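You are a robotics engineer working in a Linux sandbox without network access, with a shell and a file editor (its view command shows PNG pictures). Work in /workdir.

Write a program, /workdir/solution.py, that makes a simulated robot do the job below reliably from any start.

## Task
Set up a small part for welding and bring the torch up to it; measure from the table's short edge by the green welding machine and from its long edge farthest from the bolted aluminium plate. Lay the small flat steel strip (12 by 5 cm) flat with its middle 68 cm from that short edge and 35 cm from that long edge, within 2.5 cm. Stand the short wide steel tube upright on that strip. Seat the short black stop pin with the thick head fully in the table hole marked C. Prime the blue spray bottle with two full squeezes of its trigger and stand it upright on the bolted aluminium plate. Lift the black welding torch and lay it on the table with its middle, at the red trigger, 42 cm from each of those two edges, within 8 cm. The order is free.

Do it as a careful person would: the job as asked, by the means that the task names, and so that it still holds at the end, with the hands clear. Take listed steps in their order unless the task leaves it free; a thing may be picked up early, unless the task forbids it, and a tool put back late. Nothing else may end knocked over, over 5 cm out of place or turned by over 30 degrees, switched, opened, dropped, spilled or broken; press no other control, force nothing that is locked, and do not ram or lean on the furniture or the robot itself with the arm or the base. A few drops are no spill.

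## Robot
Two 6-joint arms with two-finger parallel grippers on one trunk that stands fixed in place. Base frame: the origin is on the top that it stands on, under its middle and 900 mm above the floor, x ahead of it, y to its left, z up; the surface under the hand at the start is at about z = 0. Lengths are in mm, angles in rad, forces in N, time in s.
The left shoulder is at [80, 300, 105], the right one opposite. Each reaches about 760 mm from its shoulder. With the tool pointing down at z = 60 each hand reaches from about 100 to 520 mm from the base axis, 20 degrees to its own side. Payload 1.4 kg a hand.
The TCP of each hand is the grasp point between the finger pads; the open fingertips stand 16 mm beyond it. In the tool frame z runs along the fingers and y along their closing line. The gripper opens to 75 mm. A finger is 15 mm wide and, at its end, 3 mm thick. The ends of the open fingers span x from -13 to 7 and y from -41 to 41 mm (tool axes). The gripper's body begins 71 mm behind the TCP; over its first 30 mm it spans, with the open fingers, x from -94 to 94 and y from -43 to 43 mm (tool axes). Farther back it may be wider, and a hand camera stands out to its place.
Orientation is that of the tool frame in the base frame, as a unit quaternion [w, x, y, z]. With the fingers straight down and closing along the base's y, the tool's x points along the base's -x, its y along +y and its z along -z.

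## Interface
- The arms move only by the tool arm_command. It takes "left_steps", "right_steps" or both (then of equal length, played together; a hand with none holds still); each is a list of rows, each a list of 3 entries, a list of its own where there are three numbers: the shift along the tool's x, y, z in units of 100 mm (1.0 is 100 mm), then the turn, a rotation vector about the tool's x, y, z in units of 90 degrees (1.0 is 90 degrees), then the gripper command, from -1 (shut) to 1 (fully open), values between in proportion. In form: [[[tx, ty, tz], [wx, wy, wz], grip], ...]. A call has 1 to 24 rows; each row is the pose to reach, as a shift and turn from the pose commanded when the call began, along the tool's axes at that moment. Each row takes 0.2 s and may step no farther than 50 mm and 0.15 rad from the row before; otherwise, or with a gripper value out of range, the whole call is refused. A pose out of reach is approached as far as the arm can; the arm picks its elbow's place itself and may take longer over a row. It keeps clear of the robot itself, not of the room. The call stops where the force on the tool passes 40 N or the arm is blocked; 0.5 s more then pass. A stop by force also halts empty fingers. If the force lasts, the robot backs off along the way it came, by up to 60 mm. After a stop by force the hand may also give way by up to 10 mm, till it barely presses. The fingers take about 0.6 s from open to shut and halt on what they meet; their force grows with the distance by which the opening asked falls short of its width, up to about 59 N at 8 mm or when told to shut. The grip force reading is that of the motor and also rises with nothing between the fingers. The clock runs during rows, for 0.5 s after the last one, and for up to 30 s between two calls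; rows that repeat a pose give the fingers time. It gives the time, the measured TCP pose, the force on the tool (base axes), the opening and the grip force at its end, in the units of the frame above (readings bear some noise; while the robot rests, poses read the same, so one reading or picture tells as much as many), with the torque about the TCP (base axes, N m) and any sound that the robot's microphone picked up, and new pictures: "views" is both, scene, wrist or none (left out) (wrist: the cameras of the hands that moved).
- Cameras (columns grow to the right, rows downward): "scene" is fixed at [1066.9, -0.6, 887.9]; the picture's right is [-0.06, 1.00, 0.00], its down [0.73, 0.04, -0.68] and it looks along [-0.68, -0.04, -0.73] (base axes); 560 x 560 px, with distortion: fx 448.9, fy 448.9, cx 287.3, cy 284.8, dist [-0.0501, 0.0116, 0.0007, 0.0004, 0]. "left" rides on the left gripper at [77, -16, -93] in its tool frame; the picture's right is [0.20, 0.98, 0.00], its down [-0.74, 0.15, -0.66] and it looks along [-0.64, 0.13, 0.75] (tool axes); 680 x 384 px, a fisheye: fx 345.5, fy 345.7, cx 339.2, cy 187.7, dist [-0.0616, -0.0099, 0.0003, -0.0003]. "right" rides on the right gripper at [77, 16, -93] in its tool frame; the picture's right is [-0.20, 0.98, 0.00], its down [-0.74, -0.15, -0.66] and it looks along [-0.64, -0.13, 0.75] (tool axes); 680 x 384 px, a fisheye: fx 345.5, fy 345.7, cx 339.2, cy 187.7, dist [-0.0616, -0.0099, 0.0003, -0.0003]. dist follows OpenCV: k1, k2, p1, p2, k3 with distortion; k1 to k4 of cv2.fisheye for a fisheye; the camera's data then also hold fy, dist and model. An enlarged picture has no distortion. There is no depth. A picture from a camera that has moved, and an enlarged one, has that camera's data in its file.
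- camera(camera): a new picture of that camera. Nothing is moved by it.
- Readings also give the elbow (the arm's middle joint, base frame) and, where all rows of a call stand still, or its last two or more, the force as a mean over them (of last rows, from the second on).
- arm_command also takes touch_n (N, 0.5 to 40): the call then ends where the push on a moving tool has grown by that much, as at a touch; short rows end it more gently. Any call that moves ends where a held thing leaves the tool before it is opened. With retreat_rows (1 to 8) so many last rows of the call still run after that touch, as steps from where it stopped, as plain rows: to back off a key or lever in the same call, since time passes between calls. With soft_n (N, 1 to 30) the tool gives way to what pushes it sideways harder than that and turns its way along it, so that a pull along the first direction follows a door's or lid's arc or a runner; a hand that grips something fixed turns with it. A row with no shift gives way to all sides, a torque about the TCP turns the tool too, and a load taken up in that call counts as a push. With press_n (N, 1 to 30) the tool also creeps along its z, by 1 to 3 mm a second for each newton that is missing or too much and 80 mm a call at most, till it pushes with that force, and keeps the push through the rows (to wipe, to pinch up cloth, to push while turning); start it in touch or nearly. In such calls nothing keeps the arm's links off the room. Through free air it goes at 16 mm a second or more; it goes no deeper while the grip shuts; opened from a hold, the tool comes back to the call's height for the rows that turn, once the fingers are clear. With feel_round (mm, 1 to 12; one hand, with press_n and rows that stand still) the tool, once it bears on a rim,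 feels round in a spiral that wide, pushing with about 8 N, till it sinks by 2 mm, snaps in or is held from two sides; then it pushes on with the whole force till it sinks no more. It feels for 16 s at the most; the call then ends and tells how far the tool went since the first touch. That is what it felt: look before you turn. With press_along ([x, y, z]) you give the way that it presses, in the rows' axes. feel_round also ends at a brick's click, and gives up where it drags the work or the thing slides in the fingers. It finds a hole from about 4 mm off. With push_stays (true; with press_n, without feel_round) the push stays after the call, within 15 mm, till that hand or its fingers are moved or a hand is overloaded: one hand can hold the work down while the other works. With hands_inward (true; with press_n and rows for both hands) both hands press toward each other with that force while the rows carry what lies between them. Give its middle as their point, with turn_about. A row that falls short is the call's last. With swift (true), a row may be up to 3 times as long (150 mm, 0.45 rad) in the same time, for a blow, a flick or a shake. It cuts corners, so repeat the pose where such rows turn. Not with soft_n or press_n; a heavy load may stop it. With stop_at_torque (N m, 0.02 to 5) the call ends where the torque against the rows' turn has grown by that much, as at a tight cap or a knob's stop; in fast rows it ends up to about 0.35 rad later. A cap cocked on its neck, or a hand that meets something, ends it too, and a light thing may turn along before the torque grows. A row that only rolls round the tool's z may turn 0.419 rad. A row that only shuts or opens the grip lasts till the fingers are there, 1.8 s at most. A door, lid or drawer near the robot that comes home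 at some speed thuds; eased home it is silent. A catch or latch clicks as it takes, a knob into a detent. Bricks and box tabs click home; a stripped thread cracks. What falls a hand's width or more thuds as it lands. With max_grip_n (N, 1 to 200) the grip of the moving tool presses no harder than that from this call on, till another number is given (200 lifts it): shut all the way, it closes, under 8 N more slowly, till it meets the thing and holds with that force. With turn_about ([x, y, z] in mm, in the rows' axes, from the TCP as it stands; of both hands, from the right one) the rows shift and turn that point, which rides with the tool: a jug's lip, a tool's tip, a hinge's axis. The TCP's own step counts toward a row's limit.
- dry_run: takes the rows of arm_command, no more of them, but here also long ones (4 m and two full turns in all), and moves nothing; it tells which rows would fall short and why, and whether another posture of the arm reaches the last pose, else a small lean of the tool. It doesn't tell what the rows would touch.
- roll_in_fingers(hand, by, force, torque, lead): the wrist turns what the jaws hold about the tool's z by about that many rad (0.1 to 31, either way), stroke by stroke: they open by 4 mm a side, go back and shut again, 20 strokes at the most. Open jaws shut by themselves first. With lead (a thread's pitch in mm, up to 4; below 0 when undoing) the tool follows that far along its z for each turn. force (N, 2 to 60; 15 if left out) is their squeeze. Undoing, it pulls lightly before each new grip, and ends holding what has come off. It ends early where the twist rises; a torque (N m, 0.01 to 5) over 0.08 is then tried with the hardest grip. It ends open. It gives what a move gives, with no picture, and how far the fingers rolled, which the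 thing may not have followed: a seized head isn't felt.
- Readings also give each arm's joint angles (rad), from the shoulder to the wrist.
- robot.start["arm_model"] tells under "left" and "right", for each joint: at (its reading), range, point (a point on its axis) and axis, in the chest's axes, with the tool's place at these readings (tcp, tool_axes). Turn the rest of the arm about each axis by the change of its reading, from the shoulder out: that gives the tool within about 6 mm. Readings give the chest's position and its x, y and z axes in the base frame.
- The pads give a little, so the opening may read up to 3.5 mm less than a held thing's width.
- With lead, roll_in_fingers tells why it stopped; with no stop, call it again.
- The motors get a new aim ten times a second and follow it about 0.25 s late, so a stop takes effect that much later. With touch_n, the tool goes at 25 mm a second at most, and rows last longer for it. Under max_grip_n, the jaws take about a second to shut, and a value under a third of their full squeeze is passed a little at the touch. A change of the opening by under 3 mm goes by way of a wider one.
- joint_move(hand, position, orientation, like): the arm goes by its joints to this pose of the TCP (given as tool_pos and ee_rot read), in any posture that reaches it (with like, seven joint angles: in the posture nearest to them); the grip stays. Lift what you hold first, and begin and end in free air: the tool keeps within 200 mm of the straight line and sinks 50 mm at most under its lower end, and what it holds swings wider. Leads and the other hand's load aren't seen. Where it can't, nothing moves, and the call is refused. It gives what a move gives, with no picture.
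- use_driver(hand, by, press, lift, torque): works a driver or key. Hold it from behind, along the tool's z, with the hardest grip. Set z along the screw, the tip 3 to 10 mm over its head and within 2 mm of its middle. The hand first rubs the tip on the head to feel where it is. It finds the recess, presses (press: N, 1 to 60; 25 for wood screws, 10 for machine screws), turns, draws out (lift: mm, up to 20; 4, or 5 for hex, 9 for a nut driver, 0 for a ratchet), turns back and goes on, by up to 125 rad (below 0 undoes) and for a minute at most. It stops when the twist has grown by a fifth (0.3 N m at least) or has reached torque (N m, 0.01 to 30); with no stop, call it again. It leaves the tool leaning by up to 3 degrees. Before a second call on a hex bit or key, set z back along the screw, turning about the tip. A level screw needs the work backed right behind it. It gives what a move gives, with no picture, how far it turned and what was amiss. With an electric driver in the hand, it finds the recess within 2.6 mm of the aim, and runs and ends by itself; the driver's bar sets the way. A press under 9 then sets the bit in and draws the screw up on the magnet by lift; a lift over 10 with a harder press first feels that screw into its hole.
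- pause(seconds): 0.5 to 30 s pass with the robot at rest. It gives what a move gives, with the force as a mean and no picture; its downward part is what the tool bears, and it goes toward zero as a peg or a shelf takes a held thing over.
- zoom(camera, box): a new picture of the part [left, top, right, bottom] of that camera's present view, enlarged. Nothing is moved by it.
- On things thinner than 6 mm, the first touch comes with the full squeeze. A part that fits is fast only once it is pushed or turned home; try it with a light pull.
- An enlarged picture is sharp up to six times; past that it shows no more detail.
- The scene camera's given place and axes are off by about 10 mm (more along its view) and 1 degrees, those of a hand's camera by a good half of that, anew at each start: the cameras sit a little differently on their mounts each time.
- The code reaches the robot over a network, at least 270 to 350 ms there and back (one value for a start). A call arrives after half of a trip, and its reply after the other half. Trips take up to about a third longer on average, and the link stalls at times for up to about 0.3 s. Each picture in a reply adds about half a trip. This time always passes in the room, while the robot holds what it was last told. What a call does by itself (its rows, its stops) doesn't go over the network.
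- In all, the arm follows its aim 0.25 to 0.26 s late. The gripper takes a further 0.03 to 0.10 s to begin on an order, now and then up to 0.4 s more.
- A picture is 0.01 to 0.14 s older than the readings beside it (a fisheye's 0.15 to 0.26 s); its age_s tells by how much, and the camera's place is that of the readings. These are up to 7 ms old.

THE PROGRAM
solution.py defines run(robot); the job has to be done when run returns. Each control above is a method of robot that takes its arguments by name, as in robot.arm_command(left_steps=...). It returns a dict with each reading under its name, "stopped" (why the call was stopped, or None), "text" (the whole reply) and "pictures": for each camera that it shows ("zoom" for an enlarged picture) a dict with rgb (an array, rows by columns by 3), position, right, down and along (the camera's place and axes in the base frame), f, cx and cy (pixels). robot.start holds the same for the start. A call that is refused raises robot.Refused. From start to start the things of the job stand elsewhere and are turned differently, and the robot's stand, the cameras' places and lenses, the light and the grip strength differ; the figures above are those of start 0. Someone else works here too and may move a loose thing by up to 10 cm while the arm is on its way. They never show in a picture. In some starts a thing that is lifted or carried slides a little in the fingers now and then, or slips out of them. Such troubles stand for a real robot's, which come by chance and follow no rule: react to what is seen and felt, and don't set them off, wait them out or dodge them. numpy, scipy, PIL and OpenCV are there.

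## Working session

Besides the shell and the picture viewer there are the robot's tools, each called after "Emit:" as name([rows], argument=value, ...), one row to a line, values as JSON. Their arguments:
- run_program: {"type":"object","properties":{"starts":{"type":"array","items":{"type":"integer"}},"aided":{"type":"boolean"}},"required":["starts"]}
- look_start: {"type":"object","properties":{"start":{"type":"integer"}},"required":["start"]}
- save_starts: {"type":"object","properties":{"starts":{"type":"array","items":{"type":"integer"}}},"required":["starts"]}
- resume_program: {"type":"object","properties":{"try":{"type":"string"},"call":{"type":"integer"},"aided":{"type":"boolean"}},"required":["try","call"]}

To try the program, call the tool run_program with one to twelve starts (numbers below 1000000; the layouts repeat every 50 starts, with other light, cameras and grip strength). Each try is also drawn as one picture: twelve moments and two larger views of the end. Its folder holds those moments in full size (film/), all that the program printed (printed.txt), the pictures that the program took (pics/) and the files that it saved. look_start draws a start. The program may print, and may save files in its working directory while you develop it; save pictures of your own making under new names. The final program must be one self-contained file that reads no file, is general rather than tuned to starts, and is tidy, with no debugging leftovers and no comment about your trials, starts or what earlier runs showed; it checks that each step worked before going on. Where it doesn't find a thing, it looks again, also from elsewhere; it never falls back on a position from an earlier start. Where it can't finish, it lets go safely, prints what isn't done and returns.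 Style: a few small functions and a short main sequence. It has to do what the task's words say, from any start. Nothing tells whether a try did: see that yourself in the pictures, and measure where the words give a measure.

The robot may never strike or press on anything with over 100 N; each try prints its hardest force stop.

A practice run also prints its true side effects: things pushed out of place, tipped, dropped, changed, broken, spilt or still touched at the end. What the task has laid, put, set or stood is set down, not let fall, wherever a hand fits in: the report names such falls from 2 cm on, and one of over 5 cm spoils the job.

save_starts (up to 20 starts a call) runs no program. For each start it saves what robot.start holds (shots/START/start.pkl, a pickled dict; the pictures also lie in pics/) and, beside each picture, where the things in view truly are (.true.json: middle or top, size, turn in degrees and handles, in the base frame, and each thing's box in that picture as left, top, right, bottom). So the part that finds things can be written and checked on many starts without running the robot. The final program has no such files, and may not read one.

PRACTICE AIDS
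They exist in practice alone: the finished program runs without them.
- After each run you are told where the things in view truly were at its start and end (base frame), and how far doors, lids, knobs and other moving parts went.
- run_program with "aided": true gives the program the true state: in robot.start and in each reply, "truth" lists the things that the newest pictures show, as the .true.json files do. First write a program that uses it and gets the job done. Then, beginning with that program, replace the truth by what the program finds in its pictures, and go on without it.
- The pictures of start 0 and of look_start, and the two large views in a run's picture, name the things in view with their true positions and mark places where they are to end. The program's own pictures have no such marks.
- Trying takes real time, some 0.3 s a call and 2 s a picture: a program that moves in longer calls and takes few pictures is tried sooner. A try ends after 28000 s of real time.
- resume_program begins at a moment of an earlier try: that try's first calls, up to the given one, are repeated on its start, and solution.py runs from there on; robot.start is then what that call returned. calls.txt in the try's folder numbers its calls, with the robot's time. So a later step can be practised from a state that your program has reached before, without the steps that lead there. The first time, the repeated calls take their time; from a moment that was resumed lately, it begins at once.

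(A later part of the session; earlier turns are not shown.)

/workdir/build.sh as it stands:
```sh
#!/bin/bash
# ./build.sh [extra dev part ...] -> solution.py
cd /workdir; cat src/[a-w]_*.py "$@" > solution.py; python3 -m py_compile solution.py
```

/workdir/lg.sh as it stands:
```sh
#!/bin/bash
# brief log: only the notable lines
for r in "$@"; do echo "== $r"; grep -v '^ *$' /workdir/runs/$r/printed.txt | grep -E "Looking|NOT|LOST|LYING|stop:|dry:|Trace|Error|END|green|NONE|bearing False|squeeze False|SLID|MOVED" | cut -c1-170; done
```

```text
truly, at the start (base frame, mm): welding torch middle [404.0, 138.0, 17.0], turned 118.0 degrees; welding table top [300.0, 40.0, 0.0], turned -90.0 degrees; short stop pin middle [230.0, 50.0, 32.0], turned -90.0 degrees; fixture hole marked C top [332.0, -137.0, -22.0], turned -90.0 degrees; steel coupon middle [315.0, -111.0, 3.0], turned 0.0 degrees; tube offcut middle [180.0, -110.0, 15.0], turned -90.0 degrees; anti-spatter spray middle [422.0, -306.0, 112.0], turned 121.0 degrees; anti-spatter spray trigger middle [438.0, -332.0, 180.0], turned to -0.0 degrees (shut 0.0, open 20.0); aluminium adapter plate top [596.0, 24.0, 13.0], turned -90.0 degrees; emergency stop button middle [262.0, -379.0, 79.0], slid to 0.0 (shut 0.0, open 5.0); low bench clamp pad middle [509.0, -349.0, 88.0], turned to -0.0 degrees (shut -25.0, open 35.0); jog direction switch middle [227.0, -380.0, 64.0], turned to -12.0 degrees (shut -12.0, open 12.0); pliers handle middle [420.0, 472.0, 125.0], turned to 0.1 degrees (shut 0.0, open 24.0); low bench clamp arm middle [552.0, -430.0, 86.0], turned to 0.1 degrees (shut 0.0, open 28.0); welding pliers middle [390.0, 480.0, 107.0], turned -13.0 degrees; torch trigger middle [414.0, 141.0, 17.0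], turned to -0.0 degrees (shut 0.0, open 9.0)
truly, at the end (base frame, mm): welding torch middle [322.0, 233.0, 17.0], turned 96.0 degrees; welding table top [300.0, 40.0, 0.0], turned -90.0 degrees; short stop pin middle [332.0, -137.0, 10.0], turned -90.0 degrees; fixture hole marked C top [332.0, -137.0, -22.0], turned -90.0 degrees; steel coupon middle [250.0, -29.0, 3.0], turned 15.0 degrees; tube offcut middle [250.0, -28.0, 21.0], turned -90.0 degrees; anti-spatter spray middle [584.0, 16.0, 125.0], turned -141.0 degrees; anti-spatter spray trigger middle [608.0, 35.0, 193.0], turned to -0.0 degrees (shut 0.0, open 20.0); aluminium adapter plate top [596.0, 24.0, 13.0], turned -90.0 degrees; emergency stop button middle [262.0, -379.0, 79.0], slid to 0.0 (shut 0.0, open 5.0); clear button middle [183.0, -309.0, 63.0], slid to -0.0 (shut 0.0, open 2.0); gas test button middle [185.0, -344.0, 61.0], slid to -0.0 (shut 0.0, open 2.0); jog direction switch middle [227.0, -380.0, 64.0], turned to -12.0 degrees (shut -12.0, open 12.0); voltage trim knob middle [222.0, -264.0, 71.0], turned to -0.0 degrees (shut -90.0, open 90.0); wire jog button middle [186.0, -379.0, 61.0], slid to -0.0 (shut 0.0, open 2.0); arc enable button middle [182.0, -274.0, 61.0], slid to -0.0 (shut 0.0, open 2.0)
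truly, parts that move: anti-spatter spray trigger turns from 0 (shut) to 20 (open) degrees: -0 at the start, -0 to 20 on the way, -0 at the end; emergency stop button slides from 0 (shut) to 5 (open) mm: 0 at the start, 0 to 0 on the way, 0 at the end; low bench clamp pad turns from -25 (shut) to 35 (open) degrees: -0 at the start, -0 to -0 on the way, -0 at the end; jog direction switch turns from -12 (shut) to 12 (open) degrees: -12 at the start, -12 to -12 on the way, -12 at the end; pliers handle turns from 0 (shut) to 24 (open) degrees: 0.1 at the start, 0.1 to 0.1 on the way, 0.1 at the end; low bench clamp arm turns from 0 (shut) to 28 (open) degrees: 0.1 at the start, 0.1 to 0.1 on the way, 0.1 at the end; torch trigger turns from 0 (shut) to 9 (open) degrees: -0 at the start, -0 to -0 on the way, -0 at the end; wire jog button slides from 0 (shut) to 2 (open) mm: -0 at the start, -0 to -0 on the way, -0 at the end

start 2536: the program ran to its end; ended at 458 s after 265 calls; force stops 0; side effects: none; picture: runs/040_start2536/film.png
truly, at the start (base frame, mm): welding torch middle [404.0, 38.0, 17.0], turned 118.0 degrees; welding table top [300.0, -60.0, 0.0], turned -90.0 degrees; short stop pin middle [230.0, -50.0, 32.0], turned -90.0 degrees; fixture hole marked C top [332.0, -237.0, -22.0], turned -90.0 degrees; steel coupon middle [250.0, -211.0, 3.0], turned 0.0 degrees; tube offcut middle [180.0, -210.0, 15.0], turned -90.0 degrees; anti-spatter spray middle [442.0, -375.0, 112.0], turned 80.0 degrees; anti-spatter spray trigger middle [437.0, -405.0, 180.0], turned to -0.0 degrees (shut 0.0, open 20.0); aluminium adapter plate top [596.0, -76.0, 13.0], turned -90.0 degrees; pliers handle middle [420.0, 372.0, 125.0],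 turned to 0.1 degrees (shut 0.0, open 24.0); welding pliers middle [390.0, 380.0, 107.0], turned -13.0 degrees; torch nozzle middle [337.0, -103.0, 17.0], turned 118.0 degrees; steel tool stand middle [403.0, 391.0, 59.0], turned -58.0 degrees; pendant power switch middle [262.0, -364.0, 64.0], turned to 12.0 degrees (shut -12.0, open 12.0); torch trigger middle [414.0, 41.0, 17.0], turned to -0.0 degrees (shut 0.0, open 9.0); low bench clamp pad middle [509.0, -449.0, 88.0], turned to -0.0 degrees (shut -25.0, open 35.0)
truly, at the end (base frame, mm): welding torch middle [323.0, 133.0, 17.0], turned 96.0 degrees; welding table top [300.0, -60.0, 0.0], turned -90.0 degrees; short stop pin middle [332.0, -238.0, 10.0], turned -90.0 degrees; fixture hole marked C top [332.0, -237.0, -22.0], turned -90.0 degrees; steel coupon middle [251.0, -130.0, 3.0], turned 15.0 degrees; tube offcut middle [250.0, -130.0, 21.0], turned -90.0 degrees; anti-spatter spray middle [584.0, -86.0, 125.0], turned -161.0 degrees; anti-spatter spray trigger middle [613.0, -76.0, 193.0], turned to -0.0 degrees (shut 0.0, open 20.0); aluminium adapter plate top [596.0, -76.0, 13.0], turned -90.0 degrees; voltage trim knob middle [222.0, -364.0, 71.0], turned to -0.0 degrees (shut -90.0, open 90.0); pendant power switch middle [262.0, -364.0, 64.0], turned to 12.0 degrees (shut -12.0, open 12.0); arc enable button middle [182.0, -374.0, 61.0], slid to -0.0 (shut 0.0, open 2.0); clear button middle [183.0, -409.0, 63.0], slid to -0.0 (shut 0.0, open 2.0); control pendant middle [231.0, -425.0, 33.0], turned -88.0 degrees; gas test button middle [185.0, -444.0, 61.0], slid to -0.0 (shut 0.0, open 2.0); welding pliers middle [390.0, 380.0, 107.0], turned -13.0 degrees
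truly, parts that move: anti-spatter spray trigger turns from 0 (shut) to 20 (open) degrees: -0 at the start, -0 to 20 on the way, -0 at the end; pliers handle turns from 0 (shut) to 24 (open) degrees: 0.1 at the start, 0.1 to 0.1 on the way, 0.1 at the end; pendant power switch turns from -12 (shut) to 12 (open) degrees: 12 at the start, 12 to 12 on the way, 12 at the end; torch trigger turns from 0 (shut) to 9 (open) degrees: -0 at the start, -0 to -0 on the way, -0 at the end; low bench clamp pad turns from -25 (shut) to 35 (open) degrees: -0 at the start, -0 to -0 on the way, -0 at the end; emergency stop button slides from 0 (shut) to 5 (open) mm: 0 at the start, 0 to 0 on the way, 0 at the end; jog direction switch turns from -12 (shut) to 12 (open) degrees: -12 at the start, -12 to -12 on the way, -12 at the end; voltage trim knob turns from -90 (shut) to 90 (open) degrees: -0 at the start, -0 to -0 on the way, -0 at the end

start 2637: the program ran to its end; ended at 428 s after 252 calls; force stops 0; side effects: none; picture: runs/040_start2637/film.png
truly, at the start (base frame, mm): welding torch middle [404.0, 88.0, 17.0], turned 118.0 degrees; welding table top [300.0, -10.0, 0.0], turned -90.0 degrees; short stop pin middle [230.0, 0.0, 32.0], turned -90.0 degrees; fixture hole marked C top [332.0, -187.0, -22.0], turned -90.0 degrees; steel coupon middle [248.0, -174.0, 3.0], turned 0.0 degrees; tube offcut middle [176.0, -205.0, 15.0], turned -87.0 degrees; anti-spatter spray middle [398.0, -249.0, 112.0], turned -75.0 degrees; anti-spatter spray trigger middle [390.0, -219.0, 180.0], turned to -0.0 degrees (shut 0.0, open 20.0); aluminium adapter plate top [596.0, -26.0, 13.0], turned -90.0 degrees; pliers handle middle [420.0, 422.0, 125.0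], turned to 0.1 degrees (shut 0.0, open 24.0); emergency stop button middle [262.0, -429.0, 79.0], slid to 0.0 (shut 0.0, open 5.0); welding pliers middle [390.0, 430.0, 107.0], turned -13.0 degrees; low bench clamp pad middle [509.0, -399.0, 88.0], turned to -0.0 degrees (shut -25.0, open 35.0); pendant power switch middle [262.0, -314.0, 64.0], turned to 12.0 degrees (shut -12.0, open 12.0); jog direction switch middle [227.0, -430.0, 64.0], turned to -12.0 degrees (shut -12.0, open 12.0); steel tool stand middle [403.0, 441.0, 59.0], turned -58.0 degrees
truly, at the end (base frame, mm): welding torch middle [322.0, 184.0, 17.0], turned 96.0 degrees; welding table top [300.0, -10.0, 0.0], turned -90.0 degrees; short stop pin middle [332.0, -187.0, 10.0], turned -90.0 degrees; fixture hole marked C top [332.0, -187.0, -22.0], turned -90.0 degrees; steel coupon middle [249.0, -80.0, 3.0], turned 15.0 degrees; tube offcut middle [249.0, -80.0, 21.0], turned -88.0 degrees; anti-spatter spray middle [576.0, -34.0, 125.0], turned -73.0 degrees; anti-spatter spray trigger middle [567.0, -5.0, 193.0], turned to -0.0 degrees (shut 0.0, open 20.0); aluminium adapter plate top [596.0, -26.0, 13.0], turned -90.0 degrees; voltage trim knob middle [222.0, -314.0, 71.0], turned to -0.0 degrees (shut -90.0, open 90.0); pendant power switch middle [262.0, -314.0, 64.0], turned to 12.0 degrees (shut -12.0, open 12.0); arc enable button middle [182.0, -324.0, 61.0], slid to -0.0 (shut 0.0, open 2.0); clear button middle [183.0, -359.0, 63.0], slid to -0.0 (shut 0.0, open 2.0); gas test button middle [185.0, -394.0, 61.0], slid to -0.0 (shut 0.0, open 2.0); control pendant middle [231.0, -375.0, 33.0], turned -88.0 degrees; emergency stop button middle [262.0, -429.0, 79.0], slid to 0.0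 (shut 0.0, open 5.0)
truly, parts that move: anti-spatter spray trigger turns from 0 (shut) to 20 (open) degrees: -0 at the start, -0 to 20 on the way, -0 at the end; pliers handle turns from 0 (shut) to 24 (open) degrees: 0.1 at the start, 0.1 to 0.1 on the way, 0.1 at the end; emergency stop button slides from 0 (shut) to 5 (open) mm: 0 at the start, 0 to 0 on the way, 0 at the end; low bench clamp pad turns from -25 (shut) to 35 (open) degrees: -0 at the start, -0 to -0 on the way, -0 at the end; pendant power switch turns from -12 (shut) to 12 (open) degrees: 12 at the start, 12 to 12 on the way, 12 at the end; jog direction switch turns from -12 (shut) to 12 (open) degrees: -12 at the start, -12 to -12 on the way, -12 at the end; clear button slides from 0 (shut) to 2 (open) mm: -0 at the start, -0 to -0 on the way, -0 at the end; gas test button slides from 0 (shut) to 2 (open) mm: -0 at the start, -0 to -0 on the way, -0 at the end

start 2738: the program ran to its end; ended at 465 s after 266 calls; force stops 0; side effects: none; picture: runs/040_start2738/film.png
truly, at the start (base frame, mm): welding torch middle [404.0, 138.0, 17.0], turned 118.0 degrees; welding table top [300.0, 40.0, 0.0], turned -90.0 degrees; short stop pin middle [230.0, 50.0, 32.0], turned -90.0 degrees; fixture hole marked C top [332.0, -137.0, -22.0], turned -90.0 degrees; steel coupon middle [350.0, -146.0, 3.0], turned 0.0 degrees; tube offcut middle [202.0, -70.0, 15.0], turned 0.0 degrees; anti-spatter spray middle [431.0, -225.0, 112.0], turned -100.0 degrees; anti-spatter spray trigger middle [437.0, -194.0, 180.0], turned to -0.0 degrees (shut 0.0, open 20.0); aluminium adapter plate top [596.0, 24.0, 13.0], turned -90.0 degrees; pendant power switch middle [262.0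, -264.0, 64.0], turned to 12.0 degrees (shut -12.0, open 12.0); emergency stop button middle [262.0, -379.0, 79.0], slid to 0.0 (shut 0.0, open 5.0); voltage trim knob middle [222.0, -264.0, 71.0], turned to -0.0 degrees (shut -90.0, open 90.0); control pendant middle [231.0, -325.0, 33.0], turned -88.0 degrees; jog direction switch middle [227.0, -380.0, 64.0], turned to -12.0 degrees (shut -12.0, open 12.0); clear button middle [183.0, -309.0, 63.0], slid to -0.0 (shut 0.0, open 2.0); arc enable button middle [182.0, -274.0, 61.0], slid to -0.0 (shut 0.0, open 2.0)
truly, at the end (base frame, mm): welding torch middle [322.0, 235.0, 17.0], turned 96.0 degrees; welding table top [300.0, 40.0, 0.0], turned -90.0 degrees; short stop pin middle [332.0, -137.0, 10.0], turned -90.0 degrees; fixture hole marked C top [332.0, -137.0, -22.0], turned -90.0 degrees; steel coupon middle [250.0, -30.0, 3.0], turned 15.0 degrees; tube offcut middle [250.0, -31.0, 21.0], turned -9.0 degrees; anti-spatter spray middle [584.0, 17.0, 125.0], turned -146.0 degrees; anti-spatter spray trigger middle [609.0, 34.0, 193.0], turned to -0.0 degrees (shut 0.0, open 20.0); aluminium adapter plate top [596.0, 24.0, 13.0], turned -90.0 degrees; voltage trim knob middle [222.0, -264.0, 71.0], turned to -0.0 degrees (shut -90.0, open 90.0); clear button middle [183.0, -309.0, 63.0], slid to -0.0 (shut 0.0, open 2.0); gas test button middle [185.0, -344.0, 61.0], slid to -0.0 (shut 0.0, open 2.0); emergency stop button middle [262.0, -379.0, 79.0], slid to 0.0 (shut 0.0, open 5.0); arc enable button middle [182.0, -274.0, 61.0], slid to -0.0 (shut 0.0, open 2.0); pendant power switch middle [262.0, -264.0, 64.0], turned to 12.0 degrees (shut -12.0, open 12.0); jog direction switch middle [227.0,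 -380.0, 64.0], turned to -12.0 degrees (shut -12.0, open 12.0)
truly, parts that move: anti-spatter spray trigger turns from 0 (shut) to 20 (open) degrees: -0 at the start, -0 to 20 on the way, -0 at the end; pendant power switch turns from -12 (shut) to 12 (open) degrees: 12 at the start, 12 to 12 on the way, 12 at the end; emergency stop button slides from 0 (shut) to 5 (open) mm: 0 at the start, 0 to 0 on the way, 0 at the end; voltage trim knob turns from -90 (shut) to 90 (open) degrees: -0 at the start, -0 to -0 on the way, -0 at the end; jog direction switch turns from -12 (shut) to 12 (open) degrees: -12 at the start, -12 to -12 on the way, -12 at the end; clear button slides from 0 (shut) to 2 (open) mm: -0 at the start, -0 to -0 on the way, -0 at the end; arc enable button slides from 0 (shut) to 2 (open) mm: -0 at the start, -0 to -0 on the way, -0 at the end; gas test button slides from 0 (shut) to 2 (open) mm: -0 at the start, -0 to -0 on the way, -0 at the end

start 2839: the program ran to its end; ended at 446 s after 261 calls; force stops 0; side effects: none; picture: runs/040_start2839/film.png
truly, at the start (base frame, mm): welding torch middle [404.0, 88.0, 17.0], turned 118.0 degrees; welding table top [300.0, -10.0, 0.0], turned -90.0 degrees; short stop pin middle [230.0, 0.0, 32.0], turned -90.0 degrees; fixture hole marked C top [332.0, -187.0, -22.0], turned -90.0 degrees; steel coupon middle [335.0, -168.0, 3.0], turned 0.0 degrees; tube offcut middle [192.0, -26.0, 15.0], turned -91.0 degrees; anti-spatter spray middle [420.0, -166.0, 112.0], turned 88.0 degrees; anti-spatter spray trigger middle [418.0, -197.0, 180.0], turned to -0.0 degrees (shut 0.0, open 20.0); aluminium adapter plate top [596.0, -26.0, 13.0], turned -90.0 degrees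; pliers handle middle [420.0, 422.0, 125.0], turned to 0.1 degrees (shut 0.0, open 24.0); welding pliers middle [390.0, 430.0, 107.0], turned -13.0 degrees; pendant power switch middle [262.0, -314.0, 64.0], turned to 12.0 degrees (shut -12.0, open 12.0); low bench clamp pad middle [509.0, -399.0, 88.0], turned to -0.0 degrees (shut -25.0, open 35.0); steel tool stand middle [403.0, 441.0, 59.0], turned -58.0 degrees; emergency stop button middle [262.0, -429.0, 79.0], slid to 0.0 (shut 0.0, open 5.0); control pendant middle [231.0, -375.0, 33.0], turned -88.0 degrees
truly, at the end (base frame, mm): welding torch middle [322.0, 184.0, 17.0], turned 96.0 degrees; welding table top [300.0, -10.0, 0.0], turned -90.0 degrees; short stop pin middle [332.0, -188.0, 10.0], turned -90.0 degrees; fixture hole marked C top [332.0, -187.0, -22.0], turned -90.0 degrees; steel coupon middle [249.0, -80.0, 3.0], turned -75.0 degrees; tube offcut middle [253.0, -78.0, 21.0], turned -90.0 degrees; anti-spatter spray middle [575.0, -52.0, 125.0], turned 104.0 degrees; anti-spatter spray trigger middle [582.0, -81.0, 193.0], turned to -0.0 degrees (shut 0.0, open 20.0); aluminium adapter plate top [596.0, -26.0, 13.0], turned -90.0 degrees; voltage trim knob middle [222.0, -314.0, 71.0], turned to -0.0 degrees (shut -90.0, open 90.0); arc enable button middle [182.0, -324.0, 61.0], slid to -0.0 (shut 0.0, open 2.0); pendant power switch middle [262.0, -314.0, 64.0], turned to 12.0 degrees (shut -12.0, open 12.0); clear button middle [183.0, -359.0, 63.0], slid to -0.0 (shut 0.0, open 2.0); gas test button middle [185.0, -394.0, 61.0], slid to -0.0 (shut 0.0, open 2.0); control pendant middle [231.0, -375.0, 33.0], turned -88.0 degrees; emergency stop button middle [262.0, -429.0, 79.0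], slid to 0.0 (shut 0.0, open 5.0)
truly, parts that move: anti-spatter spray trigger turns from 0 (shut) to 20 (open) degrees: -0 at the start, -0 to 20 on the way, -0 at the end; pliers handle turns from 0 (shut) to 24 (open) degrees: 0.1 at the start, 0.1 to 0.1 on the way, 0.1 at the end; pendant power switch turns from -12 (shut) to 12 (open) degrees: 12 at the start, 12 to 12 on the way, 12 at the end; low bench clamp pad turns from -25 (shut) to 35 (open) degrees: -0 at the start, -0 to -0 on the way, -0 at the end; emergency stop button slides from 0 (shut) to 5 (open) mm: 0 at the start, 0 to 0 on the way, 0 at the end; gas test button slides from 0 (shut) to 2 (open) mm: -0 at the start, -0 to -0 on the way, -0 at the end; jog direction switch turns from -12 (shut) to 12 (open) degrees: -12 at the start, -12 to -12 on the way, -12 at the end; wire jog button slides from 0 (shut) to 2 (open) mm: -0 at the start, -0 to -0 on the way, -0 at the end

start 2931: the program ran to its end; ended at 439 s after 247 calls; force stops 0; side effects: none; picture: runs/040_start2931/film.png
truly, at the start (base frame, mm): welding torch middle [404.0, 88.0, 17.0], turned 118.0 degrees; welding table top [300.0, -10.0, 0.0], turned -90.0 degrees; short stop pin middle [230.0, 0.0, 32.0], turned -90.0 degrees; fixture hole marked C top [332.0, -187.0, -22.0], turned -90.0 degrees; steel coupon middle [389.0, -183.0, 3.0], turned 0.0 degrees; tube offcut middle [180.0, -160.0, 15.0], turned -90.0 degrees; anti-spatter spray middle [424.0, -338.0, 112.0], turned -102.0 degrees; anti-spatter spray trigger middle [430.0, -308.0, 180.0], turned to -0.0 degrees (shut 0.0, open 20.0); aluminium adapter plate top [596.0, -26.0, 13.0], turned -90.0 degrees; pliers handle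 middle [420.0, 422.0, 125.0], turned to 0.1 degrees (shut 0.0, open 24.0); welding pliers middle [390.0, 430.0, 107.0], turned -13.0 degrees; pendant power switch middle [262.0, -314.0, 64.0], turned to 12.0 degrees (shut -12.0, open 12.0); steel tool stand middle [403.0, 441.0, 59.0], turned -58.0 degrees; voltage trim knob middle [222.0, -314.0, 71.0], turned to -0.0 degrees (shut -90.0, open 90.0); torch nozzle middle [337.0, -53.0, 17.0], turned 118.0 degrees; low bench clamp pad middle [509.0, -399.0, 88.0], turned to -0.0 degrees (shut -25.0, open 35.0)
truly, at the end (base frame, mm): welding torch middle [323.0, 183.0, 17.0], turned 96.0 degrees; welding table top [300.0, -10.0, 0.0], turned -90.0 degrees; short stop pin middle [332.0, -188.0, 10.0], turned -90.0 degrees; fixture hole marked C top [332.0, -187.0, -22.0], turned -90.0 degrees; steel coupon middle [250.0, -80.0, 3.0], turned 15.0 degrees; tube offcut middle [250.0, -79.0, 21.0], turned -90.0 degrees; anti-spatter spray middle [585.0, -32.0, 125.0], turned -146.0 degrees; anti-spatter spray trigger middle [611.0, -15.0, 193.0], turned to -0.0 degrees (shut 0.0, open 20.0); aluminium adapter plate top [596.0, -26.0, 13.0], turned -90.0 degrees; voltage trim knob middle [222.0, -314.0, 71.0], turned to -0.0 degrees (shut -90.0, open 90.0); pendant power switch middle [262.0, -314.0, 64.0], turned to 12.0 degrees (shut -12.0, open 12.0); arc enable button middle [182.0, -324.0, 61.0], slid to -0.0 (shut 0.0, open 2.0); clear button middle [183.0, -359.0, 63.0], slid to -0.0 (shut 0.0, open 2.0); gas test button middle [185.0, -394.0, 61.0], slid to -0.0 (shut 0.0, open 2.0); control pendant middle [231.0, -375.0, 33.0], turned -88.0 degrees; emergency stop button middle [262.0, -429.0, 79.0], slid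 to 0.0 (shut 0.0, open 5.0)
truly, parts that move: anti-spatter spray trigger turns from 0 (shut) to 20 (open) degrees: -0 at the start, -0 to 20 on the way, -0 at the end; pliers handle turns from 0 (shut) to 24 (open) degrees: 0.1 at the start, 0.1 to 0.1 on the way, 0.1 at the end; pendant power switch turns from -12 (shut) to 12 (open) degrees: 12 at the start, 12 to 12 on the way, 12 at the end; voltage trim knob turns from -90 (shut) to 90 (open) degrees: -0 at the start, -0 to -0 on the way, -0 at the end; low bench clamp pad turns from -25 (shut) to 35 (open) degrees: -0 at the start, -0 to -0 on the way, -0 at the end; emergency stop button slides from 0 (shut) to 5 (open) mm: 0 at the start, 0 to 0 on the way, 0 at the end; jog direction switch turns from -12 (shut) to 12 (open) degrees: -12 at the start, -12 to -12 on the way, -12 at the end; arc enable button slides from 0 (shut) to 2 (open) mm: -0 at the start, -0 to -0 on the way, -0 at the end
```

```bash
cd /workdir && ./build.sh && cmp solution.py old/solution_final_v2.py && echo same && wc -l solution.py && ls runs | tail -15 && ./lg.sh $(cd runs; ls -d 040_*) | grep -v "green\|bearing False" | head -100
```

```text
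same
1715 solution.py
038_start31
038_start32
038_start38
040_start2030
040_start2132
040_start2233
040_start2334
040_start2435
040_start2536
040_start2637
040_start2738
040_start2839
040_start2931
040_start31
040_start38
== 040_start2030
#270 493s END cpu 109
== 040_start2132
#248 431s END cpu 92
== 040_start2233
   #64 stop: None [('right hand out of reach, approached as far as the arm can', "row 1 (row 1: the arm can't take that pose from this posture; short by 0.0 mm and 0.07 r
#259 465s END cpu 112
== 040_start2334
#263 471s END cpu 119
== 040_start2435
#5 0s ['look_over'] pendant LOST  searched
#263 460s END cpu 105
== 040_start2536
   #57 stop: None [('right hand out of reach, approached as far as the arm can', "row 1 (row 1: the arm can't take that pose from this posture; short by 0.0 mm and 0.07 r
#265 458s END cpu 111
== 040_start2637
#252 428s END cpu 102
== 040_start2738
#5 0s ['look_over'] pendant LOST  searched
   #58 stop: None [('right hand out of reach, approached as far as the arm can', "row 1 (row 1: the arm can't take that pose from this posture; short by 0.0 mm and 0.07 r
#266 465s END cpu 117
== 040_start2839
#261 446s END cpu 101
== 040_start2931
#47 MOVED bottle [7. 3. 1.] tilt 0 ['play']
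#247 439s END cpu 111
== 040_start31
#62 145s ['locate'] bottle LOST 0.29 [5.4 1.6 0.5] yaw -0.2 tilt 0 searched
Looking again: the bottle is not where it was
#263 462s END cpu 108
== 040_start38
   #61 stop: None [('right hand out of reach, approached as far as the arm can', "row 1 (row 1: the arm can't take that pose from this posture; short by 0.0 mm and 0.07 r
#271 457s END cpu 102
```

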